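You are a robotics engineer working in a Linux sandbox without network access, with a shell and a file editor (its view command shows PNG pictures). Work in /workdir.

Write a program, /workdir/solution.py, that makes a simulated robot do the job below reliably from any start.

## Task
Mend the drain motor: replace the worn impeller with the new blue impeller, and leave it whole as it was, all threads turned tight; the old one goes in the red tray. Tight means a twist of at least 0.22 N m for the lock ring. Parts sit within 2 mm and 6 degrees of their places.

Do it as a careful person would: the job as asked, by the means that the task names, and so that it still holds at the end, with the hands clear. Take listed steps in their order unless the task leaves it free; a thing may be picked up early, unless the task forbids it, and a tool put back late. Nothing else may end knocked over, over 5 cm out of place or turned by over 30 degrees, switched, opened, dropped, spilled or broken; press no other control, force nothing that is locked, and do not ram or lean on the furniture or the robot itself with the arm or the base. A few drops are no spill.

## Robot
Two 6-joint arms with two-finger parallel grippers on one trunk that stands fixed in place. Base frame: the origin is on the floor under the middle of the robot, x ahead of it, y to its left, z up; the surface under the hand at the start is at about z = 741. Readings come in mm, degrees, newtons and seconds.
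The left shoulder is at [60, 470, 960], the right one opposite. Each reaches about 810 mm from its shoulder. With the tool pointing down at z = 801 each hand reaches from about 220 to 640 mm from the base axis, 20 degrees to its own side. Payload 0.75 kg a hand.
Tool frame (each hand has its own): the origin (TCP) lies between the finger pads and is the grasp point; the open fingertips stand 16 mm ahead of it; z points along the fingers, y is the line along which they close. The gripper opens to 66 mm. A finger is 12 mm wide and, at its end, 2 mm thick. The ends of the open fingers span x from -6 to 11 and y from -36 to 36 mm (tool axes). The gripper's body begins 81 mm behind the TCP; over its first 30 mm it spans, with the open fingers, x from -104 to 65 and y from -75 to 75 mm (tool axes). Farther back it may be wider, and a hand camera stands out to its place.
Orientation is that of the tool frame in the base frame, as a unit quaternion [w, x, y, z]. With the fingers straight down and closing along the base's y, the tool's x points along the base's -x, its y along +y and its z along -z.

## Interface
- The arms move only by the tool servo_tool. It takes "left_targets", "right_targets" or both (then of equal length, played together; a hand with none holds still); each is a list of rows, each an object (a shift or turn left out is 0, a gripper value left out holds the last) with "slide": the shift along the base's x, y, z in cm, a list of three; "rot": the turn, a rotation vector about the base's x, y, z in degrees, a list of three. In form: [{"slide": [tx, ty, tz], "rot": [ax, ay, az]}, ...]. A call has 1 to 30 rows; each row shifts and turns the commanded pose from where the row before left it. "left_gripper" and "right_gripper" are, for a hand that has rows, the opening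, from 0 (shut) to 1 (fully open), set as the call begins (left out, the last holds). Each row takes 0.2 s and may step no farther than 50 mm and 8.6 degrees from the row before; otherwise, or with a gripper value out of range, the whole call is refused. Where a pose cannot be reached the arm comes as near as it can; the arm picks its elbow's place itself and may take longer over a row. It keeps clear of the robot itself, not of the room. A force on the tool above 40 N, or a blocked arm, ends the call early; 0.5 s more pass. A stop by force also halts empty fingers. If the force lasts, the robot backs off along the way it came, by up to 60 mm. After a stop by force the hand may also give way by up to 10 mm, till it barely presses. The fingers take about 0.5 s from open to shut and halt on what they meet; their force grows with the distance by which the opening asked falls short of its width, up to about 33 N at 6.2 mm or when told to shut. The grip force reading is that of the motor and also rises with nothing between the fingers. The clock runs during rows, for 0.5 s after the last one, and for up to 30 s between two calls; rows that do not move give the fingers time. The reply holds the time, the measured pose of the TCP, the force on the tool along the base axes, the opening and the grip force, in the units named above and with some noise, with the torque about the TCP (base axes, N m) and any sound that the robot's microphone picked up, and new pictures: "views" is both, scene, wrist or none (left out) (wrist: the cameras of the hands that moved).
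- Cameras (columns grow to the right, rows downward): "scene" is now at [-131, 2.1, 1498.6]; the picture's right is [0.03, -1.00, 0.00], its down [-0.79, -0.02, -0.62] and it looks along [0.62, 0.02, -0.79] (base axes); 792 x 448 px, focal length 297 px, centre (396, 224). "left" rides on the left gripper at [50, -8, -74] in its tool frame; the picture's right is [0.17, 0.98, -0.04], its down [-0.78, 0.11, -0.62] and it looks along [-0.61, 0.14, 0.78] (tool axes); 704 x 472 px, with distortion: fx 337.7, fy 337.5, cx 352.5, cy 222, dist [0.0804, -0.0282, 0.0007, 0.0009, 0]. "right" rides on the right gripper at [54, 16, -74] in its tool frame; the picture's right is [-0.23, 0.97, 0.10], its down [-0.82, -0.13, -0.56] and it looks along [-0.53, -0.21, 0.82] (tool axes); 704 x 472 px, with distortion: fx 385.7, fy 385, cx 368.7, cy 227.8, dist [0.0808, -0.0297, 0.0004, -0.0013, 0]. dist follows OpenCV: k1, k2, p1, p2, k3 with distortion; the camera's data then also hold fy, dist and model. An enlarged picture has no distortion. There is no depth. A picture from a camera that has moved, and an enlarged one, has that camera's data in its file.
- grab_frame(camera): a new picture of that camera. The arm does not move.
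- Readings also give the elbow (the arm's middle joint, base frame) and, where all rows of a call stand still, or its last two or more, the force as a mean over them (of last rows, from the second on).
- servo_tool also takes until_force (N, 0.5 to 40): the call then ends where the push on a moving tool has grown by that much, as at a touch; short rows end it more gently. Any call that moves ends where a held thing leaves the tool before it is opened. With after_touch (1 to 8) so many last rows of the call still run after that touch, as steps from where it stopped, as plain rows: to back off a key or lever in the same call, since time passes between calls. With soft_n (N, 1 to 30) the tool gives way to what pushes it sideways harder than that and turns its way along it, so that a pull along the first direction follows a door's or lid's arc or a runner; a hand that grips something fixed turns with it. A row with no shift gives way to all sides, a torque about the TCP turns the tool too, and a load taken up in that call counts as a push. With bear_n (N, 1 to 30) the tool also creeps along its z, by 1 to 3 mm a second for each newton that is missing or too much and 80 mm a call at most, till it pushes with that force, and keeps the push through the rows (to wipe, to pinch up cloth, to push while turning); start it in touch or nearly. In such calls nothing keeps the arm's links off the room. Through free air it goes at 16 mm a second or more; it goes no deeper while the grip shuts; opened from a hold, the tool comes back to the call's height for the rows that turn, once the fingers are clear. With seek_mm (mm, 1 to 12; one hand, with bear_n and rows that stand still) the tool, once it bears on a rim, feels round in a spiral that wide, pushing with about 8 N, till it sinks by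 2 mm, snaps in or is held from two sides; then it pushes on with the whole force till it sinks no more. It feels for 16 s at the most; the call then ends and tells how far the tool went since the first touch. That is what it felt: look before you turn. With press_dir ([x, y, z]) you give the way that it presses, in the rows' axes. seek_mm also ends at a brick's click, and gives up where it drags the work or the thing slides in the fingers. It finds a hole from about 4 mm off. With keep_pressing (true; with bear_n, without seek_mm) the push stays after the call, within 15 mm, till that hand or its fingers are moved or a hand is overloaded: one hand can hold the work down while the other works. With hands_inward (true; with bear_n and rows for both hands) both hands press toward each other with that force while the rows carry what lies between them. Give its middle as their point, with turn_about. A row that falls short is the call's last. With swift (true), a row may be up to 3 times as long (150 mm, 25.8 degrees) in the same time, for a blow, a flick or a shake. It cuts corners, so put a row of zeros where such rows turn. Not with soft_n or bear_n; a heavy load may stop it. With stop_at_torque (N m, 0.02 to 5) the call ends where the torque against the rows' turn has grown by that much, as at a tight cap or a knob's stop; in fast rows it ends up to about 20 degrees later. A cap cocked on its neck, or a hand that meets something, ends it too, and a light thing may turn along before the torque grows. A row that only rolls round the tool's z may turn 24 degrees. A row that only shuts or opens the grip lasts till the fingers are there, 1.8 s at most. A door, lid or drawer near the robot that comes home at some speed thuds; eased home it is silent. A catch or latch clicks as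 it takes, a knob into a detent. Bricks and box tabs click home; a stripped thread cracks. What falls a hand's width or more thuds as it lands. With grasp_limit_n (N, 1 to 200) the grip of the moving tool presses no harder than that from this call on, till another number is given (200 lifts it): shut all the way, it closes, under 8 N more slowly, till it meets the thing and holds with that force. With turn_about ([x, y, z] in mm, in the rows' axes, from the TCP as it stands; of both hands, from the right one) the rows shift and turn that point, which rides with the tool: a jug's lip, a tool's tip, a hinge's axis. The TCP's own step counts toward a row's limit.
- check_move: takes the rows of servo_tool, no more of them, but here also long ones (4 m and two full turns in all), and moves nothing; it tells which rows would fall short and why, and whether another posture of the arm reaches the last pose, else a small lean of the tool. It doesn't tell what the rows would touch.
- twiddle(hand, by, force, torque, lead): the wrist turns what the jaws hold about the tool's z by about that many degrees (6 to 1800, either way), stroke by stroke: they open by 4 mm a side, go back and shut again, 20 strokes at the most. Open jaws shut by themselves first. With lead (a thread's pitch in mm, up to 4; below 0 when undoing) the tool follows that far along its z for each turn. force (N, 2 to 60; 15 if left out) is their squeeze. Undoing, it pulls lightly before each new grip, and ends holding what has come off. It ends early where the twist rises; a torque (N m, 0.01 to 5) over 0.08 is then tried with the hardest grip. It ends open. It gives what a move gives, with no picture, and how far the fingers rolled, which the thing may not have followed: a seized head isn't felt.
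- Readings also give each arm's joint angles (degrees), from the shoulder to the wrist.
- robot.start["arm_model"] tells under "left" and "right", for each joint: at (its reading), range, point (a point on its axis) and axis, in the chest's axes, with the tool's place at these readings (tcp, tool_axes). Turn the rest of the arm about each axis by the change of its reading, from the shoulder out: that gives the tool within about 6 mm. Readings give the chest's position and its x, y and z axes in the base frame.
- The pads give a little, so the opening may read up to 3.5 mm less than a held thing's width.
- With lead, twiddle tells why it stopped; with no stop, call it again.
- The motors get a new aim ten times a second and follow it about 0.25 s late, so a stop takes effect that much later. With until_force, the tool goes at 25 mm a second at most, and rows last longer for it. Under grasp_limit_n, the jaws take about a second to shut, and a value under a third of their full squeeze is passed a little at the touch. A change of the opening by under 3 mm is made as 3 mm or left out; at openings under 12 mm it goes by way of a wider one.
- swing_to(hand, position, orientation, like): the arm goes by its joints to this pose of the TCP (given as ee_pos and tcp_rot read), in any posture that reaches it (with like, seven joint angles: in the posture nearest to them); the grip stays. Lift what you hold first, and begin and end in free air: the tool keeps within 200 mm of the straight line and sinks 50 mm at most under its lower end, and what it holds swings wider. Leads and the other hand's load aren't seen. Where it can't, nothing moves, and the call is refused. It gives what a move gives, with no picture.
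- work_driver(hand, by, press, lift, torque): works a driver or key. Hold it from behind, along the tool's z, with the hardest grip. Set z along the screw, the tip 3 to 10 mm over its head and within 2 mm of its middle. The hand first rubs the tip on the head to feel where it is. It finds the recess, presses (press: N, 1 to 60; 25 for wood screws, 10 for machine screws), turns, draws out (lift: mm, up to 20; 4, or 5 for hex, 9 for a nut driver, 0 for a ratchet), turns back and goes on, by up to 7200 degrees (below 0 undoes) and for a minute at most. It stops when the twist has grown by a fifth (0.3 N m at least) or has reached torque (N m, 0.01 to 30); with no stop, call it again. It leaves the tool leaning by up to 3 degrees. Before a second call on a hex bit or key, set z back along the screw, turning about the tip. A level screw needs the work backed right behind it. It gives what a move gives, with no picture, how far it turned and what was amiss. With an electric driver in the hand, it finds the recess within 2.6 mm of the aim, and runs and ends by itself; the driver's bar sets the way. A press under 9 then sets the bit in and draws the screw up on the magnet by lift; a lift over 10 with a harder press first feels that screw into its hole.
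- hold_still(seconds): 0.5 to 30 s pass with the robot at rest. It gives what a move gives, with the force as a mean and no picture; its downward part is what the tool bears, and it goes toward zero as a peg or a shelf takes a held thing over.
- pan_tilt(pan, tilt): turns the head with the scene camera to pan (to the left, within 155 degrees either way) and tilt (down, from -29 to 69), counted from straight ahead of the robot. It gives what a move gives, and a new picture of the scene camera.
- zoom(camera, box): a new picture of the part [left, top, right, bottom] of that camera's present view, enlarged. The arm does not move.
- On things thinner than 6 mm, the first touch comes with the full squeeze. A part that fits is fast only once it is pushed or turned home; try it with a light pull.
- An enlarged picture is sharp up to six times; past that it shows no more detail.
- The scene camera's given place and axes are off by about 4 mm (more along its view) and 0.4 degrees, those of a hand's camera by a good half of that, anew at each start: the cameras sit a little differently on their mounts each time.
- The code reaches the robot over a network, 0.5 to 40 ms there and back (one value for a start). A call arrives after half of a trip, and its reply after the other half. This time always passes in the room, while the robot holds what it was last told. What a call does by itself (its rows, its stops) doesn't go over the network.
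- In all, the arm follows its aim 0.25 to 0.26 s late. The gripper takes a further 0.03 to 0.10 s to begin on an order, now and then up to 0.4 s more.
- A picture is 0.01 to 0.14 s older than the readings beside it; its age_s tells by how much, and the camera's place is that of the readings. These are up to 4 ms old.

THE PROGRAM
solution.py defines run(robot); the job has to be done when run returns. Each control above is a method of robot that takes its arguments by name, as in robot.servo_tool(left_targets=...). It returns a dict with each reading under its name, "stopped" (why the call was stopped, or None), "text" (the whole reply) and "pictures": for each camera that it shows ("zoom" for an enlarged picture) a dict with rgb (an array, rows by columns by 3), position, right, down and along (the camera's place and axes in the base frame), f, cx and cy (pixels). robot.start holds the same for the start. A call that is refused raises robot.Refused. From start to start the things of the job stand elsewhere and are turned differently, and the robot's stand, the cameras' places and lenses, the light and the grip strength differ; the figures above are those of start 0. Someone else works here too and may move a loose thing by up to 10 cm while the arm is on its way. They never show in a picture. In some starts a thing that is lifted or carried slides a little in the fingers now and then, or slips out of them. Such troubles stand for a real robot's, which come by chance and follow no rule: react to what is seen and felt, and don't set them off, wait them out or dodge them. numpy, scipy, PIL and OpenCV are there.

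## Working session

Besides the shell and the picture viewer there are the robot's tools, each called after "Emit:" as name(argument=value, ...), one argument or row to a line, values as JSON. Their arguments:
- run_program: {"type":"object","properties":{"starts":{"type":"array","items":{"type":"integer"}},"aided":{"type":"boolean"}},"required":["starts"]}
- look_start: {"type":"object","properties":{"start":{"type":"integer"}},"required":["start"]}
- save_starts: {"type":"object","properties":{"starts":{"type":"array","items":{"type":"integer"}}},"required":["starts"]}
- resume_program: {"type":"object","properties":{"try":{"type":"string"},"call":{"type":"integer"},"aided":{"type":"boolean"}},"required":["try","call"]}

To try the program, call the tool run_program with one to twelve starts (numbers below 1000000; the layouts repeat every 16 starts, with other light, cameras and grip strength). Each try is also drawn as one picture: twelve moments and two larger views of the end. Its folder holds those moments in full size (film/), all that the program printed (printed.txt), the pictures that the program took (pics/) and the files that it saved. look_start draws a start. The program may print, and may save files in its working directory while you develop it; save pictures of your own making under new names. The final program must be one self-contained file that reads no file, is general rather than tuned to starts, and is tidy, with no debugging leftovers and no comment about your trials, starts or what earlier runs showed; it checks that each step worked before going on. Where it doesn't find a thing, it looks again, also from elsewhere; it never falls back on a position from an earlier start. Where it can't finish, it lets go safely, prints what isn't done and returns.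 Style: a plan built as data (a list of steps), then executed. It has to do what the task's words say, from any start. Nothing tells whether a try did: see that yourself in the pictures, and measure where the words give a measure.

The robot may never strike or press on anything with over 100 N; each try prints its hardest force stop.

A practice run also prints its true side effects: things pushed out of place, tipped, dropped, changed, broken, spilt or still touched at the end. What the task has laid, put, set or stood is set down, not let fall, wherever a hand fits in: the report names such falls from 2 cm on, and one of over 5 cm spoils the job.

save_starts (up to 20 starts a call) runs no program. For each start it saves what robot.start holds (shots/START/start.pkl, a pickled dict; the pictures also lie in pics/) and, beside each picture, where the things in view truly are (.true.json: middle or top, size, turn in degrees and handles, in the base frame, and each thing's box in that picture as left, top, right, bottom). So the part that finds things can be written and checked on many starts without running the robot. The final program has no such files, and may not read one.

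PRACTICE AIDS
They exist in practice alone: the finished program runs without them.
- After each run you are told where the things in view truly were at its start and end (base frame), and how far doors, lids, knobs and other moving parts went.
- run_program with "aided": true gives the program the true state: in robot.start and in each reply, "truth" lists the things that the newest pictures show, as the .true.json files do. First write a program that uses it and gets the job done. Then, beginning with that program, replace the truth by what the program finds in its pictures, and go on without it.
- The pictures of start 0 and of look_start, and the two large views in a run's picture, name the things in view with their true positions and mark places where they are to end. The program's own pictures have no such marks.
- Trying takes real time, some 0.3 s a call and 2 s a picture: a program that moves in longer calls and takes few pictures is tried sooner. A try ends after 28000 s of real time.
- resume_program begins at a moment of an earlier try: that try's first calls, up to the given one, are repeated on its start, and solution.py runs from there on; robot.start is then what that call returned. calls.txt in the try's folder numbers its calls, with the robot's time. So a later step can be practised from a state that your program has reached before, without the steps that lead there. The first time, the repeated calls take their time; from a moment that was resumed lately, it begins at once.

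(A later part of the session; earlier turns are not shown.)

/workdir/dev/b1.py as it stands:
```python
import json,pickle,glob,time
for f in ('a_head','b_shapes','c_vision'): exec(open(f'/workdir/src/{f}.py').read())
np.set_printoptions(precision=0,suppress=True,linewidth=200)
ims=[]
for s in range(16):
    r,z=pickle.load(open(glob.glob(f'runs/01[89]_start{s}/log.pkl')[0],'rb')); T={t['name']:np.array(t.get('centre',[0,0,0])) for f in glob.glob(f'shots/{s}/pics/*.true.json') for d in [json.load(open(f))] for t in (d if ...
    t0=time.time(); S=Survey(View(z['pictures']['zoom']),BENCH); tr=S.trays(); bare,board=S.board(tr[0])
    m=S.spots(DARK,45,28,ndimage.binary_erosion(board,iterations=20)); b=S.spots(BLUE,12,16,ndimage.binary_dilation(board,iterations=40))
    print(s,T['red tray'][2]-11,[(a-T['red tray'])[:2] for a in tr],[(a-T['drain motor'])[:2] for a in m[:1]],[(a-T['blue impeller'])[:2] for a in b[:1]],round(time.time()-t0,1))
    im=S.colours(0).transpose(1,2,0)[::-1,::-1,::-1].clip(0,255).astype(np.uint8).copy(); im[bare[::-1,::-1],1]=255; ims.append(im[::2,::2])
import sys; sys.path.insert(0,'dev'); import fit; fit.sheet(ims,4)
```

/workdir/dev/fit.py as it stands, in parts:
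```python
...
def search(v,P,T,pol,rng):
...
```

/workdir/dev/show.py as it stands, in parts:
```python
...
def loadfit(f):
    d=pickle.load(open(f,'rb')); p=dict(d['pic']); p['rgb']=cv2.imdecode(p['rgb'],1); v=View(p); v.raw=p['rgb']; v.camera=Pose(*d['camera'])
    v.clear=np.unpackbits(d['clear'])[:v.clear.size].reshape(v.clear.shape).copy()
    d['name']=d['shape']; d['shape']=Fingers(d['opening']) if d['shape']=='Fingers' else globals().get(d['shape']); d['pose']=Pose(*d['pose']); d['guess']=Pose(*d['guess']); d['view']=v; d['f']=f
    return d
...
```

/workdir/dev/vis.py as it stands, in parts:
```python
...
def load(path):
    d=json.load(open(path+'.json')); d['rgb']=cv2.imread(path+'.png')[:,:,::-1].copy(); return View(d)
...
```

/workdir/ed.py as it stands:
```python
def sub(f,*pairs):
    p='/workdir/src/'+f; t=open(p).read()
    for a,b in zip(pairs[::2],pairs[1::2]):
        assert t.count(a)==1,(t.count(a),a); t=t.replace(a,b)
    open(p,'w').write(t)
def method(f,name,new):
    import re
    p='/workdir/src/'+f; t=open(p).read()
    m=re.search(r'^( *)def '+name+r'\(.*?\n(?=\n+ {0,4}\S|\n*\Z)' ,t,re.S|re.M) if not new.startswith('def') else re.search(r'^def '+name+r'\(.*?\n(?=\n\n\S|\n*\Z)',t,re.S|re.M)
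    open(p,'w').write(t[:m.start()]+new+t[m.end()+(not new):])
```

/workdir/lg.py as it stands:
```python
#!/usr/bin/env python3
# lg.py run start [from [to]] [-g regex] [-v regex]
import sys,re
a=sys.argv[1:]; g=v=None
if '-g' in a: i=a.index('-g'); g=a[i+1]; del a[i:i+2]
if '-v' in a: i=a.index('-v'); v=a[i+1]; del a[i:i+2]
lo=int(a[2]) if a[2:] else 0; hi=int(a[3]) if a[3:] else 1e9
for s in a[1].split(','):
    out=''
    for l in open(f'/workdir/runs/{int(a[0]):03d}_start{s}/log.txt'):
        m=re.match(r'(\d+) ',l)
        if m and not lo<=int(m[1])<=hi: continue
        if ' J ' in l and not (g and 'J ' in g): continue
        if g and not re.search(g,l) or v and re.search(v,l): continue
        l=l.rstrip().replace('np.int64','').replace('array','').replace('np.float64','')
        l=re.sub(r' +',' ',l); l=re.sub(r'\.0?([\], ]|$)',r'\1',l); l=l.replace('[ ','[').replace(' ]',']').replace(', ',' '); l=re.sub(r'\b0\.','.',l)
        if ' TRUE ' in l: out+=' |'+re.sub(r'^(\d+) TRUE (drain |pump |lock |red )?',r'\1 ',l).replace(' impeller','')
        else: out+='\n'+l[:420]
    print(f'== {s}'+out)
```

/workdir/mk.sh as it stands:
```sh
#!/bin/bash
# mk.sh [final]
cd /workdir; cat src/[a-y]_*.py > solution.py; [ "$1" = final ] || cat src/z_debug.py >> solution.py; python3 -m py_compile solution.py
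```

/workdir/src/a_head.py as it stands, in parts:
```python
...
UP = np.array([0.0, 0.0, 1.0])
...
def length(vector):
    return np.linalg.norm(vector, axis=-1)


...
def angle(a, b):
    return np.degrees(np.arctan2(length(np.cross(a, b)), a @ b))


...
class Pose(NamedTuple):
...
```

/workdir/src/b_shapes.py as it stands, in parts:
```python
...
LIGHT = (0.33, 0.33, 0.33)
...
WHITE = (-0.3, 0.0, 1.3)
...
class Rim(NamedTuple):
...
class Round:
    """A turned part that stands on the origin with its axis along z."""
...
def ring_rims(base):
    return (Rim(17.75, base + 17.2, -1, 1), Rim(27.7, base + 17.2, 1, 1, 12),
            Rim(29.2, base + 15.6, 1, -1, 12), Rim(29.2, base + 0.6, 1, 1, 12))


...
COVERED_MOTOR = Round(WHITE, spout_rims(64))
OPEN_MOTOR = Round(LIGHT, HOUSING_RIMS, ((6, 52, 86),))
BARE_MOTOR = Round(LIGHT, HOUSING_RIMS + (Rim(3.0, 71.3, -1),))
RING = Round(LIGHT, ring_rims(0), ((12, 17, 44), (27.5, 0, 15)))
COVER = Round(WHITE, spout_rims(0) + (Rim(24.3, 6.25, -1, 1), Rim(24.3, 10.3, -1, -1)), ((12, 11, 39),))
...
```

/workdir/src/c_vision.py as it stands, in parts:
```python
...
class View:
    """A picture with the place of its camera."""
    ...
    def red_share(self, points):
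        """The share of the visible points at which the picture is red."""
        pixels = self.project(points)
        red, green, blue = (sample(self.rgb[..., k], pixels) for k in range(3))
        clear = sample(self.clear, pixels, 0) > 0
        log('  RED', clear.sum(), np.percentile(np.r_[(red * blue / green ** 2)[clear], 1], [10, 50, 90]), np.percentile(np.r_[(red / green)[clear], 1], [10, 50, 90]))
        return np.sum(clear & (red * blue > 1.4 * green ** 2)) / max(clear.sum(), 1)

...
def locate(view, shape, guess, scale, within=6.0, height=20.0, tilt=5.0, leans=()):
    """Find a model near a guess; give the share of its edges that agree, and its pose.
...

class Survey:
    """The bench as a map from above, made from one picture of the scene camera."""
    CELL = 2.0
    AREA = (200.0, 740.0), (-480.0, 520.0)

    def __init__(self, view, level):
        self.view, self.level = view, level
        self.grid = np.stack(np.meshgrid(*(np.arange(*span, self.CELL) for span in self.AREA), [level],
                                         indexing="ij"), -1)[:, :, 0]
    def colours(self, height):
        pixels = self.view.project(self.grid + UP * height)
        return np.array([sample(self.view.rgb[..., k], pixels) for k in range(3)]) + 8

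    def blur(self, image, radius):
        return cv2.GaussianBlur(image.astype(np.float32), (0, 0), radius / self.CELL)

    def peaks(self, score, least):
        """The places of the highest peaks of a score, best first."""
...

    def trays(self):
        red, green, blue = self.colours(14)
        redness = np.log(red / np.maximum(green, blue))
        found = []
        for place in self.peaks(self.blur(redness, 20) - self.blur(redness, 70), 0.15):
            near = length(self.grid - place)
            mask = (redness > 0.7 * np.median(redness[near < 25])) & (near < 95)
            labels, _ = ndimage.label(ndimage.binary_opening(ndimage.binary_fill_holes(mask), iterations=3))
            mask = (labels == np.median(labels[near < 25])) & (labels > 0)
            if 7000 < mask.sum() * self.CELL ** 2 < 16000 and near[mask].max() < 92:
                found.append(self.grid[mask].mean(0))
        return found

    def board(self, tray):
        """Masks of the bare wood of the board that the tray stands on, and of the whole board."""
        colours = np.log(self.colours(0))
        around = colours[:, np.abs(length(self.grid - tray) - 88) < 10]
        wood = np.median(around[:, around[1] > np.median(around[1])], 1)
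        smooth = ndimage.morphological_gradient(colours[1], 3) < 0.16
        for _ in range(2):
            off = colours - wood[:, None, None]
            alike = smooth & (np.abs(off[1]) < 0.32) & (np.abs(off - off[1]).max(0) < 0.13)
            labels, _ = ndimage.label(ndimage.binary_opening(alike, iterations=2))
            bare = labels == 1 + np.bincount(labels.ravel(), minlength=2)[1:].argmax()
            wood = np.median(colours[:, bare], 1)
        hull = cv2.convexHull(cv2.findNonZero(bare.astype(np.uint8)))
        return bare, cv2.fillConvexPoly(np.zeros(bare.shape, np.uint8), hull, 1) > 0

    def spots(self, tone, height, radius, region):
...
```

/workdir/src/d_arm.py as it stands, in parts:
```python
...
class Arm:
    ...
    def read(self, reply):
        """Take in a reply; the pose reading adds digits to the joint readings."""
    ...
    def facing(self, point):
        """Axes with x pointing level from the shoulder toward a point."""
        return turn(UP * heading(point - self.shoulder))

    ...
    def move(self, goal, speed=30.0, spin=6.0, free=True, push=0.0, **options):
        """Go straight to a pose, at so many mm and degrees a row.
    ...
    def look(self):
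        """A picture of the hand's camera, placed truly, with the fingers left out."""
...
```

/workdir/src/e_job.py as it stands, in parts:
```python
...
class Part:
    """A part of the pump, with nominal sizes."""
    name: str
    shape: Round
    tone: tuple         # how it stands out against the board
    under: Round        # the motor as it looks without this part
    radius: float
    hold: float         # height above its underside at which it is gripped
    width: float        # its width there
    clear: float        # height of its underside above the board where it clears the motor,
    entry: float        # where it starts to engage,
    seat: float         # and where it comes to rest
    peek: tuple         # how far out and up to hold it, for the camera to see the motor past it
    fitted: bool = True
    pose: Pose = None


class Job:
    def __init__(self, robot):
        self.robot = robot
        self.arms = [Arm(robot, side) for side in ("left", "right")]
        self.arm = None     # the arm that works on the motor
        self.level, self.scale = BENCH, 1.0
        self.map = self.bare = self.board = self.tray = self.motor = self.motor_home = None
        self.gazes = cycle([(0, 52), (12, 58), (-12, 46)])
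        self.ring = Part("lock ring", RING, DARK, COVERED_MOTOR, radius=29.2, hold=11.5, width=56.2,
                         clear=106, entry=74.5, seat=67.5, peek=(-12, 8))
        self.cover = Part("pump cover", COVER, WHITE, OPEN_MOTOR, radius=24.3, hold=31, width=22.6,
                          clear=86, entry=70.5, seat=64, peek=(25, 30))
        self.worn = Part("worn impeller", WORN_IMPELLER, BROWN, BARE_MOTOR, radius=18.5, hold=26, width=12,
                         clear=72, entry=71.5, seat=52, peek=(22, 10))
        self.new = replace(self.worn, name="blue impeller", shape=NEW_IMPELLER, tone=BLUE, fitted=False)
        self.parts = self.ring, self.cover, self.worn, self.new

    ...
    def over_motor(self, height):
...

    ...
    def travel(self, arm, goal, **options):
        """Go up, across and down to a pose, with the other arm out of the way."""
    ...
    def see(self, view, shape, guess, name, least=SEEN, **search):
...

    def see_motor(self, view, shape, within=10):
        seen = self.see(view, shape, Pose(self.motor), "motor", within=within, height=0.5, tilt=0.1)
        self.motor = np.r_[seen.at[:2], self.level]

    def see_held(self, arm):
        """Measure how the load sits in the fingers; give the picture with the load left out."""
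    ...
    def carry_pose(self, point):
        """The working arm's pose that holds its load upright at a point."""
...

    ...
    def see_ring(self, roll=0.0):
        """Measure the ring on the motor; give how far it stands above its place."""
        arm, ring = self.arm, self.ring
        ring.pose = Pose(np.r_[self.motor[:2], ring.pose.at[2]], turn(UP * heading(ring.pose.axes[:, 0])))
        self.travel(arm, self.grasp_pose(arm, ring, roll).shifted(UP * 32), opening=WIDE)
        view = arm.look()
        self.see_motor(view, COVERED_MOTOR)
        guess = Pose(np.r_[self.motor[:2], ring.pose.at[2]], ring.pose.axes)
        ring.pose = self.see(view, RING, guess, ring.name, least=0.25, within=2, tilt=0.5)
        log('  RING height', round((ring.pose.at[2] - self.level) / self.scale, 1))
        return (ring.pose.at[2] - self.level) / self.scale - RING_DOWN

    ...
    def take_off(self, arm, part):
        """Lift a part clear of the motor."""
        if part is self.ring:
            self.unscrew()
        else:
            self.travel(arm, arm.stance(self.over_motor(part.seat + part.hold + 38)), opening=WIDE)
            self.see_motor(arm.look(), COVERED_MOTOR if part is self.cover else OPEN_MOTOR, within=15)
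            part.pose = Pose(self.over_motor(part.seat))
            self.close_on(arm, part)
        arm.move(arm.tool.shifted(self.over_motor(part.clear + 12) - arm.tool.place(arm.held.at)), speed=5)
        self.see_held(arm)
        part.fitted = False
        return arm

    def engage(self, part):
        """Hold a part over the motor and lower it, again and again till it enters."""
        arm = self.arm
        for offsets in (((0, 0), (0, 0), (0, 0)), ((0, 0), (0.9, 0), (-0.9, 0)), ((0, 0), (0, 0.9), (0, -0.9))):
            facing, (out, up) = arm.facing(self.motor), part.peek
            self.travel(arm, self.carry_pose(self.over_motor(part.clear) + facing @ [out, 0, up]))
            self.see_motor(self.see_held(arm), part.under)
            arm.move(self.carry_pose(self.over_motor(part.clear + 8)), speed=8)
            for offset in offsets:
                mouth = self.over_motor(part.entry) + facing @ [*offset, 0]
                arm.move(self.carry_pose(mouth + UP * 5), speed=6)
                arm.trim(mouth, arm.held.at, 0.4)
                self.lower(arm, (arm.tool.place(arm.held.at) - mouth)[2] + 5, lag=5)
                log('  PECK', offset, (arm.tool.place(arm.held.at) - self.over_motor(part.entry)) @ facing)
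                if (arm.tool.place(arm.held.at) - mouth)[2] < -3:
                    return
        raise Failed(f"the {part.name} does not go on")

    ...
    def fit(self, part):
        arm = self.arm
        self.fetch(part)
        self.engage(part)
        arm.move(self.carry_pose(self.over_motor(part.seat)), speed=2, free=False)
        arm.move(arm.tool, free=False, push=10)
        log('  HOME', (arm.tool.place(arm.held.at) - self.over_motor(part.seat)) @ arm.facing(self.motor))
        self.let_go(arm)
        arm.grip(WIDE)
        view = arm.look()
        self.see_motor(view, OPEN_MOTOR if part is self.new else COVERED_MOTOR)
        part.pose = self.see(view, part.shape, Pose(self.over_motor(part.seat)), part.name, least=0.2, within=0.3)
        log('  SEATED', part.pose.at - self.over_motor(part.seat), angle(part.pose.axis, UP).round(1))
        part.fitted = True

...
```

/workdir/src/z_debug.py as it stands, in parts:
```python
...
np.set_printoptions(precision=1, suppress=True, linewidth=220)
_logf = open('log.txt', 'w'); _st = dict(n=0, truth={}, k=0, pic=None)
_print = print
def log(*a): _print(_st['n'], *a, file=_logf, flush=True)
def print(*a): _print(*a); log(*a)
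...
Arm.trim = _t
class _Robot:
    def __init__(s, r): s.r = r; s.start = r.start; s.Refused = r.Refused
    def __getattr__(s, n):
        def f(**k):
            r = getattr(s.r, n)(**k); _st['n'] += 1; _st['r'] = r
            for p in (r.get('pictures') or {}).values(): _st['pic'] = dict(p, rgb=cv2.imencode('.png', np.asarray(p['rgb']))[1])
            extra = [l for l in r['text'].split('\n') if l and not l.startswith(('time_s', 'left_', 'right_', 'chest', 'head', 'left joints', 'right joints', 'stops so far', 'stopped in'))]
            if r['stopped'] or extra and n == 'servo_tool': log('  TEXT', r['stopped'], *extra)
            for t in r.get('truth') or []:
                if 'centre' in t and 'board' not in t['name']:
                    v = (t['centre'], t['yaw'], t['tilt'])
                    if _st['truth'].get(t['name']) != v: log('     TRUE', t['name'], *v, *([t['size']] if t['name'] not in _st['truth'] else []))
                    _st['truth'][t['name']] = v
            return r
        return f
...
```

View /workdir/pics/m.png

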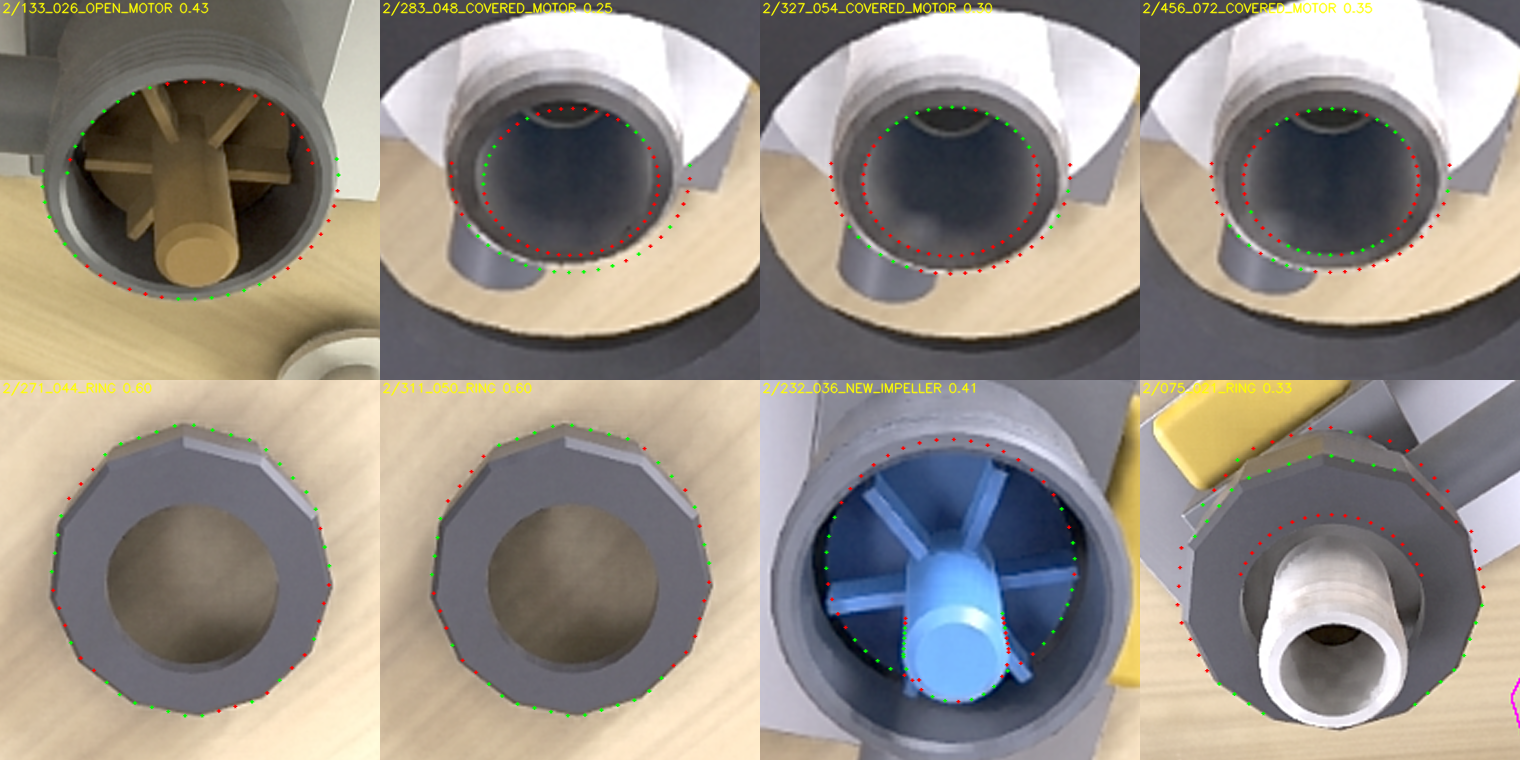

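View /workdir/pics/m2.png

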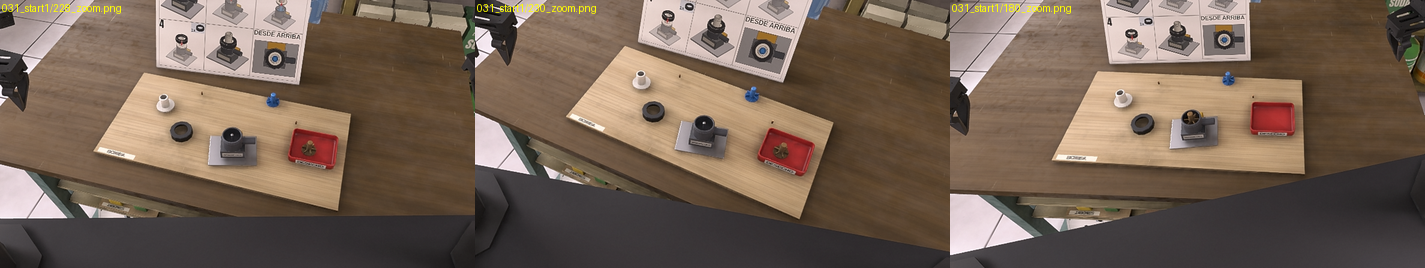

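```bash
cd /workdir && cat > /tmp/t.py <<'E'
import sys; sys.path.insert(0,'/workdir/dev')
from show import *
for f in sorted(glob.glob('runs/031_start2/fits/*_0[4567]?_COVERED*')):
    d=loadfit(f)
    if d['q']>0.4: continue
    o=[]
    for r in (10.5,10.8,11.1,11.4):
        q,p=locate(d['view'],Round(WHITE,(Rim(r,42,1),)),d['guess'],d['scale'],*d['a'],**d['k']); o.append(f'{r}: {q:.2f} {(p.at-d["guess"].at).round(1)}')
    print(*o)
for f in sorted(glob.glob('runs/031_start2/fits/*_0[45]?_RING*')):
    d=loadfit(f); o=[]
    for h in (12.5,13.2,14,14.7):
        q,p=locate(d['view'],Round(LIGHT,ring_rims(0)+(Rim(17.75,h,-1,-1),)),d['guess'],d['scale'],*d['a'],**d['k']); o.append(f'{h}: {q:.2f} {angle(p.axis,UP):.1f}')
    print(f[-16:],round(d['q'],2),*o)
E
python3 /tmp/t.py; ./lg.py 031 1,3,4,8,12 -g 'OPEN_M|RED|CAL|Trouble' | cut -c1-150 | awk '!s[substr($0,5)]++' | head -50
```

```text
10.5: 0.26 [-0.2 -0.4  0.2] 10.8: 0.23 [ 0.1 -0.4 -0.2] 11.1: 0.22 [ 0.3 -0.7 -0.1] 11.4: 0.22 [ 0.6 -0.8 -0.1]
10.5: 0.23 [-0.5  2.7  0.1] 10.8: 0.23 [-0.4  2.4 -0. ] 11.1: 0.23 [-0.4  2.1 -0.1] 11.4: 0.19 [ 0.4  2.5 -0.1]
10.5: 0.19 [-0.6  2.1  0.1] 10.8: 0.23 [-0.6  1.7 -0.1] 11.1: 0.25 [ 0.   1.9 -0.1] 11.4: 0.23 [ 0.3  1.8 -0.1]
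10.5: 0.23 [0.3 3.4 0.2] 10.8: 0.26 [ 0.3  2.9 -0.1] 11.1: 0.27 [ 0.5  2.7 -0.1] 11.4: 0.23 [ 0.7  2.6 -0. ]
10.5: 0.20 [-1.6  3.2  0.2] 10.8: 0.25 [-1.4  3.  -0.2] 11.1: 0.22 [-0.9  3.5 -0.2] 11.4: 0.23 [-1.1  2.5 -0.1]
271_044_RING.pkl 0.6 12.5: 0.45 0.2 13.2: 0.44 0.3 14: 0.46 0.2 14.7: 0.44 0.3
273_045_RING.pkl 0.61 12.5: 0.52 0.5 13.2: 0.50 0.5 14: 0.49 0.5 14.7: 0.48 0.5
278_046_RING.pkl 0.9 12.5: 0.68 0.3 13.2: 0.67 0.3 14: 0.62 0.4 14.7: 0.61 0.4
283_047_RING.pkl 0.87 12.5: 0.69 0.3 13.2: 0.62 0.2 14: 0.62 0.3 14.7: 0.61 0.2
311_050_RING.pkl 0.6 12.5: 0.44 0.2 13.2: 0.42 0.2 14: 0.44 0.2 14.7: 0.44 0.3
313_051_RING.pkl 0.63 12.5: 0.53 0.4 13.2: 0.52 0.4 14: 0.50 0.4 14.7: 0.50 0.4
322_052_RING.pkl 0.86 12.5: 0.75 0.2 13.2: 0.65 0.2 14: 0.66 0.2 14.7: 0.59 0.2
327_053_RING.pkl 0.84 12.5: 0.71 0.4 13.2: 0.60 0.3 14: 0.56 0.4 14.7: 0.58 0.4
355_056_RING.pkl 0.6 12.5: 0.43 0.3 13.2: 0.44 0.4 14: 0.43 0.4 14.7: 0.43 0.3
357_057_RING.pkl 0.6 12.5: 0.53 0.3 13.2: 0.50 0.3 14: 0.49 0.3 14.7: 0.51 0.4
366_058_RING.pkl 0.83 12.5: 0.73 0.3 13.2: 0.62 0.3 14: 0.60 0.3 14.7: 0.59 0.3
371_059_RING.pkl 0.86 12.5: 0.71 0.1 13.2: 0.64 0.1 14: 0.62 0.1 14.7: 0.61 0.0
== 1
22 CAL [389.4 34.8 765.2] .969 lean [2.5 -.8 -1.3] mount [-1.1 -.2 -4] worst .9
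32 fit 14 COVERED_MOTOR .73 [389.7 34.7 765.9] d [.3 -.1 .7] tilt [0 0]
44 fit 16 COVERED_MOTOR .72 [389.6 34.6 765.7] d [-.1 -.1 .6] tilt [0 0]
56 fit 18 COVERED_MOTOR .75 [389.9 34.6 766.1] d [.3 0 .9] tilt [0 0]
70 fit 20 COVERED_MOTOR .78 [388.8 36.9 765.7] d [-1 2.3 .5] tilt [0 0]
85 fit 22 COVERED_MOTOR .74 [386.4 41.6 765.9] d [-2.4 4.7 .7] tilt [0 0]
114 fit 25 COVERED_MOTOR .73 [386 42.3 765.3] d [-.5 .7 .2] tilt [0 -0]
139 fit 28 OPEN_MOTOR .28 [381.1 34 764.8] d [-4.9 -8.3 -.3] tilt [-0 -0]
139 Trouble in 'lay the worn impeller in the red tray': the motor is not seen where it should be
152 fit 29 COVERED_MOTOR .15 [381.3 47.3 765.2] d [-4.7 5 0] tilt [0 0]
152 fit 30 OPEN_MOTOR .53 [385.5 42 764.9] d [-.4 -.3 -.2] tilt [-0 0]
159 fit 32 OPEN_MOTOR .40 [383.7 35 764.7] d [-1.8 -7.1 -.5] tilt [-0 -0]
176 RED 25 [2.4 2.8 3.1] [2.8 3.2 4.1]
188 RED 36 [.8 .9 .9] [1.4 1.4 1.5]
197 Trouble in 'push the blue impeller onto the shaft': the red tray is not in sight
209 fit 33 COVERED_MOTOR .12 [375.9 50.5 765.1] d [-7.8 15.6 -0] tilt [0 0]
209 fit 34 OPEN_MOTOR .57 [379.5 37.5 765.1] d [-4.2 2.5 -.1] tilt [-0 0]
308 fit 47 OPEN_MOTOR .59 [379 38 765.2] d [-.1 -.1 0] tilt [0 0]
325 fit 53 OPEN_MOTOR .47 [379.2 36.9 765.1] d [.2 -1 -.1] tilt [-0 0]
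354 fit 54 COVERED_MOTOR .75 [379.2 37.1 765.5] d [0 .1 .3] tilt [0 -0]
22 CAL [428.3 95.7 748.2] .9737 lean [1.5 .6 1] mount [-1.4 -.1 1.6] worst .6
33 fit 14 COVERED_MOTOR .81 [428.3 95.5 748.2] d [0 -.2 -0] tilt [0 0]
45 fit 16 COVERED_MOTOR .81 [428 95.5 748.2] d [-.3 0 -0] tilt [0 -0]
59 fit 18 COVERED_MOTOR .87 [427.9 95.6 748.3] d [-.2 0 .1] tilt [0 0]
71 fit 20 COVERED_MOTOR .91 [428.3 95.8 748.2] d [.4 .2 0] tilt [0 0]
88 fit 22 COVERED_MOTOR .85 [426.5 98.8 748.1] d [-1.8 3 -.1] tilt [0 0]
125 fit 25 COVERED_MOTOR .73 [425.9 99.2 748.1] d [-.6 .4 -.1] tilt [0 0]
153 fit 27 OPEN_MOTOR .52 [426 99.2 748.1] d [.1 -0 -.1] tilt [-0 -0]
163 RED 30 [3.6 3.9 4.2] [3.6 4 4.6]
172 RED 36 [1.1 1.2 2] [1.3 1.4 2.2]
22 CAL [394.9 199 765.3] .9509 lean [3.9 -.7 2.6] mount [-1.4 .1 -1.1] worst .9
33 fit 14 COVERED_MOTOR .82 [395.5 198.5 766] d [.7 -.5 .7] tilt [0 -0]
45 fit 16 COVERED_MOTOR .79 [395.8 198.5 766.1] d [.3 .1 .8] tilt [0 0]
60 fit 18 COVERED_MOTOR .77 [395.7 198.6 766] d [-.1 .1 .7] tilt [0 0]
82 fit 20 COVERED_MOTOR .77 [394.2 201.9 765.9] d [-1.5 3.3 .6] tilt [0 0]
111 fit 23 COVERED_MOTOR .77 [394.1 201.4 766.1] d [-.1 -.4 .8] tilt [0 -0]
143 fit 25 OPEN_MOTOR .61 [393.9 201.6 765.8] d [-.2 .1 .5] tilt [-0 -0]
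155 RED 16 [5.1 5.6 6.5] [4.1 4.4 4.9]
166 RED 36 [1 1.1 1.2] [1.4 1.5 1.5]
22 CAL [395.4 166.5 751.5] .9317 lean [2.4 2.1 -1.8] mount [-1.2 -.2 .8] worst .9
32 fit 14 COVERED_MOTOR .70 [395.9 166.7 751.8] d [.6 .2 .3] tilt [0 -0]
45 fit 16 COVERED_MOTOR .76 [395.5 166.7 751.8] d [-.4 .1 .3] tilt [0 0]
60 fit 18 COVERED_MOTOR .72 [395.6 166.8 752] d [.1 .1 .5] tilt [0 0]
76 fit 20 COVERED_MOTOR .80 [393.4 164.9 751.8] d [-2.2 -1.9 .3] tilt [0 0]
91 fit 22 COVERED_MOTOR .72 [392.8 167.3 751.8] d [-.5 2.4 .3] tilt [0 0]
122 fit 25 COVERED_MOTOR .76 [392.5 167.6 751.9] d [-.4 .3 .4] tilt [0 -0]
146 fit 27 OPEN_MOTOR .49 [392.4 167.6 751.7] d [-.1 -0 .2] tilt [-0 -0]
158 RED 26 [5.7 7.8 9.6] [4.5 5.5 7.4]
169 RED 36 [.7 .8 .9] [1.4 1.5 1.8]
```

```bash
cd /workdir && cat > /tmp/e.py <<'E'
import sys; sys.path.insert(0,'/workdir')
from ed import *
sub('z_debug.py',"v = (t['centre'], t['yaw'], t['tilt'])","v = (t['centre'], t.get('yaw'), t.get('tilt'))","*([t['size']] if","*([t.get('size')] if",
"if _st['truth'].get(t['name']) != v: log(","if _far(_st['logged'].get(t['name']), v): _st['logged'][t['name']] = v; log(",
"_st = dict(n=0,","_st = dict(logged={}, n=0,",
"class _Robot:","def _far(a, b): return a is None or np.abs(np.subtract(a[0], b[0])).max() > 0.5 or abs((a[2] or 0) - (b[2] or 0)) > 1\nclass _Robot:")
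sub('c_vision.py',"0.7 * np.median(redness[near < 25])","0.65 * np.percentile(redness[near < 50], 70)",
"mask = (labels == np.median(labels[near < 25])) & (labels > 0)","mask = hull_of(largest(mask))",
"""            labels, _ = ndimage.label(ndimage.binary_opening(ndimage.binary_fill_holes(mask), iterations=3))
""","",
"""            labels, _ = ndimage.label(ndimage.binary_opening(alike, iterations=2))
            bare = labels == 1 + np.bincount(labels.ravel(), minlength=2)[1:].argmax()
""","""            bare = largest(alike)
""",
"""        hull = cv2.convexHull(cv2.findNonZero(bare.astype(np.uint8)))
        return bare, cv2.fillConvexPoly(np.zeros(bare.shape, np.uint8), hull, 1) > 0
""","""        return bare, hull_of(bare)
""",
"class Survey:",'''def largest(mask):
    """The largest solid piece of a mask."""
    labels, _ = ndimage.label(ndimage.binary_opening(mask, iterations=2))
    return labels == 1 + np.bincount(labels.ravel(), minlength=2)[1:].argmax()


def hull_of(mask):
    hull = mask.astype(np.uint8)
    if mask.any():
        cv2.fillConvexPoly(hull, cv2.convexHull(cv2.findNonZero(hull)), 1)
    return hull > 0


class Survey:''',"> 1.4 * green","> 1.6 * green")
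sub('b_shapes.py',"RING = Round(LIGHT, ring_rims(0), ((12, 17, 44), (27.5, 0, 15)))","FITTED_RING = Round(LIGHT, ring_rims(0), ((12, 17, 44), (27.5, 0, 15)))\nRING = Round(LIGHT, ring_rims(0) + (Rim(17.75, 12.3, -1, -1),))")
E
python3 /tmp/e.py; cat > dev/b2.py <<'E'
import json,glob,sys
for f in ('a_head','b_shapes','c_vision'): exec(open(f'/workdir/src/{f}.py').read())
np.set_printoptions(precision=0,suppress=True,linewidth=200)
import re
for d in sys.argv[1:]:
    T=np.array(eval(re.search(r'TRUE red tray (\[.*?\])',open(d+'/log.txt').read())[1])); o=[]
    for f in sorted(glob.glob(d+'/pics/*zoom.png'))[:7]:
        p=json.load(open(f[:-3]+'json')); p['rgb']=cv2.imread(f)[...,::-1]
        S=Survey(View(p),T[2]-11); o.append([(a-T)[:2] for a in S.trays()])
    print(d,str(o).replace('array','').replace(' ','').replace('.',''))
E
cat runs/031_start1/pics/228_zoom.json | tr -d ' \n'; echo; python3 dev/b2.py runs/031_*; python3 dev/b1.py | tr -d ' .' | sed 's/array//g'
```

```text
{"position":[-131.1,0.0,1498.6],"right":[0.0003,-1.0,0.0],"down":[-0.7871,-0.0002,-0.6168],"along":[0.6168,0.0002,-0.7871],"f":619.4,"cx":413.3,"cy":213.4,"age_s":0.049}
runs/031_start1 [[([-5,7])],[([-5,6])],[([-5,5])],[],[],[],[]]
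runs/031_start12 [[([-2,6])],[([-1,5])],[],[],[],[],[]]
runs/031_start2 [[([3,6])],[([1,6])],[],[],[],[],[]]
runs/031_start3 [[([-1,-4])],[([2,-4])],[],[],[],[],[]]
runs/031_start4 [[([-3,-7])],[([-3,-8])],[],[],[],[],[]]
runs/031_start8 [[([-4,1])],[([-4,-0])],[],[],[],[],[]]
07510[([-3,-4])][([-16,-17])][([-10,-2])]01
17640[([5,3])][([-9,-8])][([-2,7])]01
27500[([2,6])][([-7,-3])][([-4,7])]01
37520[([0,-5])][([-11,-14])][([-12,-1])]01
47650[([8,-8])][([1,-17])][([0,-7])]01
57460[([-4,6])][([-11,-5])][([-14,7])]01
67530[([5,-5])][([-9,-19])][([-2,-4])]01
77540[([4,-7])][([-4,-14])][([-8,-6])]01
87530[([-3,1])][([-10,-4])][([-16,3])]01
97610[([8,-5])][([-1,-19])][([-4,-4])]01
107490[([-11,7])][([-24,-7])][([-20,12])]01
117650[([3,-2])][([-6,-6])][([-4,-1])]01
127490[([-2,6])][([-13,-5])][([-7,9])]01
137620[([15,-11])][([2,-15])][([10,-3])]01
147640[([13,10])][([5,3])][([9,7])]01
157500[([2,-6])][([-3,-15])][([-7,-8])]01
```

```bash
cd /workdir && cat > /tmp/t.py <<'E'
import json,glob,sys
for f in ('a_head','b_shapes','c_vision'): exec(open(f'/workdir/src/{f}.py').read())
f='runs/031_start1/pics/228_zoom.png'
p=json.load(open(f[:-3]+'json')); p['rgb']=cv2.imread(f)[...,::-1]
self=Survey(View(p),765)
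red, green, blue = self.colours(14)
redness = np.log(red / np.maximum(green, blue))
for place in self.peaks(self.blur(redness, 20) - self.blur(redness, 70), 0.15):
    near = length(self.grid - place)
    mask = (redness > 0.65 * np.percentile(redness[near < 50], 70)) & (near < 95); mask = hull_of(largest(mask))
    print(place,mask.sum()*4,near[mask].max())
E
python3 /tmp/t.py; grep -m1 'TRUE red' runs/031_start1/log.txt
```

```text
[ 382. -178.  765.] 10576 93.03762679690406
1      TRUE red tray [378.0, -160.0, 775.0] -104.0 0 [110.0, 90.0, 22.0]
```

```bash
cd /workdir && cat > /tmp/e.py <<'E'
import sys; sys.path.insert(0,'/workdir')
from ed import *
method('c_vision.py','trays','''    def trays(self):
        """The middles of the red things that have the size of the tray."""
        red, green, blue = self.colours(14)
        redness = np.log(red / np.maximum(green, blue))
        found = []
        for place in self.peaks(self.blur(redness, 20) - self.blur(redness, 70), 0.15):
            near = length(self.grid - place)
            cells = self.grid[hull_of(largest((redness > 0.65 * np.percentile(redness[near < 50], 70)) & (near < 120)))]
            if 7000 < len(cells) * self.CELL ** 2 < 16000 and length(cells - cells.mean(0)).max() < 88:
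                found.append(cells.mean(0))
        return found
''')
sub('e_job.py',
"    peek: tuple         # how far out and up to hold it, for the camera to see the motor past it","    peeks: tuple        # how far out and up from there to hold it, for the camera to see the motor",
"peek=(-12, 8)","peeks=((-72, 6), (0, -26))","peek=(25, 30)","peeks=((25, 30),)","peek=(22, 10)","peeks=((22, 10),)",
"""        seen = self.see(view, shape, Pose(self.motor), "motor", within=within, height=0.5, tilt=0.1)
        self.motor = np.r_[seen.at[:2], self.level]
""","""        seen = self.see(view, shape, Pose(self.motor), "motor", within=within, height=0.5, tilt=0.1)
        self.motor = np.r_[seen.at[:2], self.level]
""","def see_motor(self, view, shape, within=10)","def see_motor(self, view, shape, within=14)",
"self.see(view, RING, guess","self.see(view, FITTED_RING, guess",
"""            self.see_motor(arm.look(), COVERED_MOTOR if part is self.cover else OPEN_MOTOR, within=15)
            part.pose = Pose(self.over_motor(part.seat))
""","""            view, shape = arm.look(), COVERED_MOTOR if part is self.cover else OPEN_MOTOR
            if arm is self.arm:
                self.see_motor(view, shape)
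                motor = Pose(self.motor)
            else:
                motor = self.see(view, shape, Pose(self.motor), "motor", within=20, height=8, tilt=3)
            part.pose = motor @ Pose(UP * part.seat * self.scale)
""",
"""            facing, (out, up) = arm.facing(self.motor), part.peek
            self.travel(arm, self.carry_pose(self.over_motor(part.clear) + facing @ [out, 0, up]))
            self.see_motor(self.see_held(arm), part.under)
            arm.move(self.carry_pose(self.over_motor(part.clear + 8)), speed=8)
""","""            facing = arm.facing(self.motor)
            for out, up in part.peeks:
                self.travel(arm, self.carry_pose(self.over_motor(part.clear) + facing @ [out, 0, up]))
                self.see_motor(self.see_held(arm), part.under)
            arm.move(self.carry_pose(self.over_motor(part.clear + min(up, 8))), speed=8)
""",
"part.pose = self.see(view, part.shape, Pose(self.over_motor(part.seat)), part.name, least=0.2, within=0.3)","shape = FITTED_RING if part is self.ring else part.shape\n        part.pose = self.see(view, shape, Pose(self.over_motor(part.seat)), part.name, least=0.2, within=0.3)")
E
python3 /tmp/e.py; python3 dev/b2.py runs/031_*; ./mk.sh
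```

```text
runs/031_start1 [[([-5,7])],[([-5,6])],[([-5,5])],[([-5,6])],[([-5,7])],[([-5,5])],[([-5,6])]]
runs/031_start12 [[([-2,6])],[([-1,5])],[([-1,6]),([-1,6])],[([-1,6]),([-1,6])],[([-2,5]),([-2,5])],[([-2,6]),([-2,6])],[([-1,6]),([-1,6])]]
runs/031_start2 [[([3,6])],[([1,6])],[([4,6]),([4,6])],[([3,6]),([3,6])],[([1,6]),([1,6])],[([4,6]),([4,6])],[([3,6]),([3,6])]]
runs/031_start3 [[([-1,-4])],[([2,-4])],[([-4,-3]),([-4,-3])],[([-1,-4]),([-1,-4])],[([2,-5]),([2,-5])],[([-4,-3]),([-4,-3])],[([-1,-5]),([-1,-4])]]
runs/031_start4 [[([-3,-7])],[([-3,-8])],[([-4,-7])],[([-4,-8])],[([-4,-8])],[([-4,-7])],[([-4,-8])]]
runs/031_start8 [[([-4,1])],[([-4,-0])],[([-5,3]),([-5,3])],[([-5,1]),([-5,1])],[([-4,0]),([-4,1])],[([-5,3]),([-5,3])],[([-4,2]),([-4,2])]]
```

Emit:
run_program(
  starts=[1,3,5,6,7,8,9,10],
  aided=true,
)

```text
start 1: the program ran to its end; ended at 515 s after 304 calls; force stops 0; side effects: none; picture: runs/032_start1/film.png
truly, at the start (base frame, mm): drain motor middle [389.0, 30.0, 798.0], turned -96.0 degrees; blue impeller middle [538.0, -71.0, 780.0], turned -11.0 degrees; pump cover middle [389.0, 30.0, 845.0], turned -96.0 degrees; lock ring middle [389.0, 30.0, 831.0], turned -96.0 degrees; worn impeller middle [389.0, 30.0, 829.0], turned -96.0 degrees; scrap top [378.0, -160.0, 768.0], turned -104.0 degrees; red tray middle [378.0, -160.0, 775.0], turned -104.0 degrees; drain motor parts board middle [440.0, 49.0, 763.0], turned -106.0 degrees; drain motor leaflet middle [744.0, 40.0, 886.0], turned -100.0 degrees
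truly, at the end (base frame, mm): drain motor middle [385.0, 39.0, 798.0], turned -100.0 degrees; blue impeller middle [538.0, -71.0, 780.0], turned -11.0 degrees; pump cover middle [395.0, 218.0, 784.0], turned -83.0 degrees; lock ring middle [463.0, 151.0, 772.0], turned 66.0 degrees; worn impeller middle [385.0, 39.0, 829.0], turned -100.0 degrees; scrap top [378.0, -159.0, 768.0], turned -104.0 degrees; red tray middle [378.0, -159.0, 775.0], turned -104.0 degrees
Trouble in 'lift off the pump cover and set it aside': the left arm stopped in row 8 (left hand): the held thing left the tool; the commanded pose is now the measured one
Trouble in 'lift off the pump cover and set it aside': the pump cover is nowhere to be seen
Trouble in 'lift off the pump cover and set it aside': the pump cover is nowhere to be seen
Trouble in 'lift off the pump cover and set it aside': the fingers missed the pump cover
Trouble in 'lift off the pump cover and set it aside': the fingers missed the pump cover
Not done: lift off the pump cover and set it aside; lay the worn impeller in the red tray; push the blue impeller onto the shaft; put the pump cover back; put the lock ring back; turn the lock ring tight; leave the motor in its place, with the hands clear

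start 3: the program ran to its end; ended at 967 s after 568 calls; force stops 0; side effects: none; picture: runs/032_start3/film.png
truly, at the start (base frame, mm): drain motor middle [429.0, 96.0, 786.0], turned -88.0 degrees; blue impeller middle [542.0, -87.0, 764.0], turned -101.0 degrees; pump cover middle [429.0, 96.0, 834.0], turned -88.0 degrees; lock ring middle [429.0, 96.0, 820.0], turned -88.0 degrees; scrap top [346.0, -164.0, 756.0], turned 89.0 degrees; red tray middle [346.0, -164.0, 763.0], turned 89.0 degrees; drain motor parts board middle [386.0, 29.0, 751.0], turned -91.0 degrees; drain motor leaflet middle [692.0, 108.0, 874.0], turned -87.0 degrees
truly, at the end (base frame, mm): drain motor middle [425.0, 100.0, 786.0], turned -90.0 degrees; blue impeller middle [424.0, 100.0, 818.0], turned -61.0 degrees; pump cover middle [425.0, 99.0, 834.0], turned -89.0 degrees; lock ring middle [425.0, 100.0, 820.0], turned 34.0 degrees; worn impeller middle [339.0, -166.0, 772.0], turned -109.0 degrees; scrap top [346.0, -164.0, 756.0], turned 89.0 degrees; red tray middle [346.0, -164.0, 763.0], turned 89.0 degrees
The drain motor is mended.

start 5: the program ran to its end; ended at 1128 s after 657 calls; force stops 0; side effects: none; picture: runs/032_start5/film.png
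truly, at the start (base frame, mm): drain motor middle [437.0, 121.0, 782.0], turned -148.0 degrees; blue impeller middle [566.0, -77.0, 763.0], turned -19.0 degrees; pump cover middle [437.0, 121.0, 831.0], turned -148.0 degrees; lock ring middle [437.0, 121.0, 816.0], turned -148.0 degrees; scrap top [401.0, -61.0, 750.0], turned 164.0 degrees; drain motor parts board middle [472.0, 149.0, 746.0], turned -95.0 degrees; red tray middle [401.0, -61.0, 757.0], turned 164.0 degrees; drain motor leaflet middle [767.0, 138.0, 868.0], turned -88.0 degrees
truly, at the end (base frame, mm): drain motor middle [434.0, 117.0, 782.0], turned -140.0 degrees; blue impeller middle [433.0, 117.0, 815.0], turned 18.0 degrees; pump cover middle [434.0, 117.0, 831.0], turned -149.0 degrees; lock ring middle [434.0, 117.0, 816.0], turned 152.0 degrees; worn impeller middle [397.0, -52.0, 767.0], turned -155.0 degrees; scrap top [401.0, -61.0, 750.0], turned 164.0 degrees; drain motor parts board middle [472.0, 149.0, 746.0], turned -95.0 degrees
truly, parts that move: brown carton left bottom flap turns from 90 (shut) to 0 (open) degrees: 0 at the start, 0 to 0 on the way, 0 at the end
Trouble in 'put the pump cover back': the pump cover is nowhere to be seen
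The drain motor is mended.

start 6: the program ran to its end; ended at 1118 s after 683 calls; force stops 0; side effects: none; picture: runs/032_start6/film.png
truly, at the start (base frame, mm): drain motor middle [419.0, 71.0, 788.0], turned -95.0 degrees; blue impeller middle [504.0, -54.0, 770.0], turned 156.0 degrees; pump cover middle [419.0, 71.0, 835.0], turned -95.0 degrees; lock ring middle [419.0, 71.0, 821.0], turned -95.0 degrees; scrap top [411.0, -136.0, 757.0], turned 121.0 degrees; red tray middle [411.0, -136.0, 764.0], turned 121.0 degrees; drain motor parts board middle [359.0, 65.0, 753.0], turned -84.0 degrees; drain motor leaflet middle [685.0, -42.0, 875.0], turned -83.0 degrees
truly, at the end (base frame, mm): drain motor middle [416.0, 70.0, 788.0], turned -95.0 degrees; blue impeller middle [416.0, 70.0, 820.0], turned -165.0 degrees; pump cover middle [416.0, 70.0, 835.0], turned -95.0 degrees; lock ring middle [416.0, 70.0, 821.0], turned -41.0 degrees; worn impeller middle [421.0, -139.0, 774.0], turned -111.0 degrees; scrap top [411.0, -136.0, 757.0], turned 121.0 degrees; red tray middle [411.0, -136.0, 764.0], turned 121.0 degrees
Trouble in 'put the pump cover back': the motor is not seen where it should be
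Trouble in 'put the pump cover back': the motor is not seen where it should be
The drain motor is mended.

start 7: the program ran to its end; ended at 726 s after 481 calls; force stops 0; side effects: none; picture: runs/032_start7/film.png
truly, at the start (base frame, mm): drain motor middle [408.0, 80.0, 788.0], turned -73.0 degrees; blue impeller middle [558.0, 50.0, 766.0], turned -22.0 degrees; pump cover middle [408.0, 80.0, 835.0], turned -73.0 degrees; lock ring middle [408.0, 80.0, 821.0], turned -73.0 degrees; worn impeller middle [408.0, 80.0, 820.0], turned -73.0 degrees; scrap top [366.0, -63.0, 758.0], turned -10.0 degrees; red tray middle [366.0, -63.0, 765.0], turned -10.0 degrees; drain motor parts board middle [412.0, 116.0, 753.0], turned -99.0 degrees
truly, at the end (base frame, mm): drain motor middle [403.0, 83.0, 788.0], turned -77.0 degrees; blue impeller middle [404.0, 84.0, 827.0], turned -28.0 degrees; pump cover middle [465.0, 202.0, 774.0], turned -48.0 degrees; lock ring middle [337.0, 190.0, 762.0], turned 61.0 degrees; worn impeller middle [368.0, -67.0, 774.0], turned -85.0 degrees; scrap top [366.0, -63.0, 758.0], turned -10.0 degrees; drain motor parts board middle [412.0, 116.0, 753.0], turned -99.0 degrees; red tray middle [366.0, -63.0, 765.0], turned -10.0 degrees
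Trouble in 'unscrew the lock ring and set it aside': the left arm stopped in row 9 (left hand): the held thing left the tool; the commanded pose is now the measured one
Trouble in 'put the pump cover back': the motor is not seen where it should be
Trouble in 'put the pump cover back': the motor is not seen where it should be
Trouble in 'put the pump cover back': the motor is not seen where it should be
Trouble in 'put the pump cover back': the motor is not seen where it should be
Trouble in 'put the pump cover back': the motor is not seen where it should be
Not done: put the pump cover back; put the lock ring back; turn the lock ring tight; leave the motor in its place, with the hands clear

start 8: the program ran to its end; ended at 1159 s after 734 calls; force stops 0; side effects: none; picture: runs/032_start8/film.png
truly, at the start (base frame, mm): drain motor middle [398.0, 170.0, 787.0], turned -47.0 degrees; blue impeller middle [538.0, -63.0, 765.0], turned -11.0 degrees; pump cover middle [398.0, 170.0, 832.0], turned -47.0 degrees; lock ring middle [398.0, 170.0, 819.0], turned -47.0 degrees; worn impeller middle [398.0, 170.0, 817.0], turned -47.0 degrees; scrap top [362.0, -70.0, 757.0], turned -178.0 degrees; red tray middle [362.0, -70.0, 764.0], turned -178.0 degrees; drain motor parts board middle [400.0, 90.0, 753.0], turned -96.0 degrees; drain motor leaflet middle [721.0, 5.0, 876.0], turned -97.0 degrees
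truly, at the end (base frame, mm): drain motor middle [379.0, 171.0, 787.0], turned -51.0 degrees; blue impeller middle [379.0, 171.0, 819.0], turned 12.0 degrees; pump cover middle [379.0, 171.0, 832.0], turned -43.0 degrees; lock ring middle [379.0, 171.0, 819.0], turned 8.0 degrees; worn impeller middle [360.0, -61.0, 773.0], turned -61.0 degrees; scrap top [362.0, -70.0, 757.0], turned -178.0 degrees; drain motor parts board middle [400.0, 90.0, 753.0], turned -96.0 degrees; red tray middle [362.0, -70.0, 764.0], turned -178.0 degrees
Trouble in 'lay the worn impeller in the red tray': the left arm stopped in row 8 (left hand): the held thing left the tool; the commanded pose is now the measured one
Trouble in 'put the pump cover back': the pump cover does not go on
The drain motor is mended.

start 9: the program ran to its end; ended at 967 s after 583 calls; force stops 0; side effects: none; picture: runs/032_start9/film.png
truly, at the start (base frame, mm): drain motor middle [325.0, 179.0, 796.0], turned -81.0 degrees; blue impeller middle [562.0, -14.0, 773.0], turned 10.0 degrees; pump cover middle [325.0, 179.0, 843.0], turned -81.0 degrees; lock ring middle [325.0, 179.0, 829.0], turned -81.0 degrees; scrap top [447.0, -59.0, 765.0], turned -113.0 degrees; red tray middle [447.0, -59.0, 772.0], turned -113.0 degrees; drain motor parts board middle [358.0, 152.0, 761.0], turned -76.0 degrees; drain motor leaflet middle [669.0, 161.0, 883.0], turned -73.0 degrees
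truly, at the end (base frame, mm): drain motor middle [320.0, 185.0, 796.0], turned -82.0 degrees; blue impeller middle [319.0, 185.0, 829.0], turned 50.0 degrees; pump cover middle [320.0, 186.0, 843.0], turned -83.0 degrees; lock ring middle [320.0, 185.0, 829.0], turned -127.0 degrees; worn impeller middle [443.0, -63.0, 781.0], turned -82.0 degrees; scrap top [447.0, -59.0, 765.0], turned -113.0 degrees; drain motor parts board middle [358.0, 153.0, 761.0], turned -76.0 degrees
Trouble in 'lay the worn impeller in the red tray': the motor is not seen where it should be
Trouble in 'push the blue impeller onto the shaft': the blue impeller is not seen where it should be
Trouble in 'put the pump cover back': the motor is not seen where it should be
The drain motor is mended.

start 10: the program ran to its end; ended at 1039 s after 609 calls; force stops 0; side effects: none; picture: runs/032_start10/film.png
truly, at the start (base frame, mm): drain motor middle [446.0, 67.0, 785.0], turned -96.0 degrees; blue impeller middle [554.0, -214.0, 766.0], turned 103.0 degrees; pump cover middle [446.0, 67.0, 832.0], turned -96.0 degrees; lock ring middle [446.0, 67.0, 818.0], turned -96.0 degrees; scrap top [385.0, -178.0, 753.0], turned 63.0 degrees; drain motor parts board middle [485.0, -6.0, 749.0], turned -103.0 degrees; red tray middle [385.0, -178.0, 760.0], turned 63.0 degrees
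truly, at the end (base frame, mm): drain motor middle [431.0, 61.0, 785.0], turned -88.0 degrees; blue impeller middle [431.0, 62.0, 817.0], turned 144.0 degrees; pump cover middle [431.0, 61.0, 832.0], turned -91.0 degrees; lock ring middle [431.0, 61.0, 818.0], turned -74.0 degrees; worn impeller middle [371.0, -174.0, 770.0], turned -114.0 degrees; scrap top [385.0, -177.0, 753.0], turned 63.0 degrees; red tray middle [385.0, -177.0, 760.0], turned 63.0 degrees
The drain motor is mended.
```

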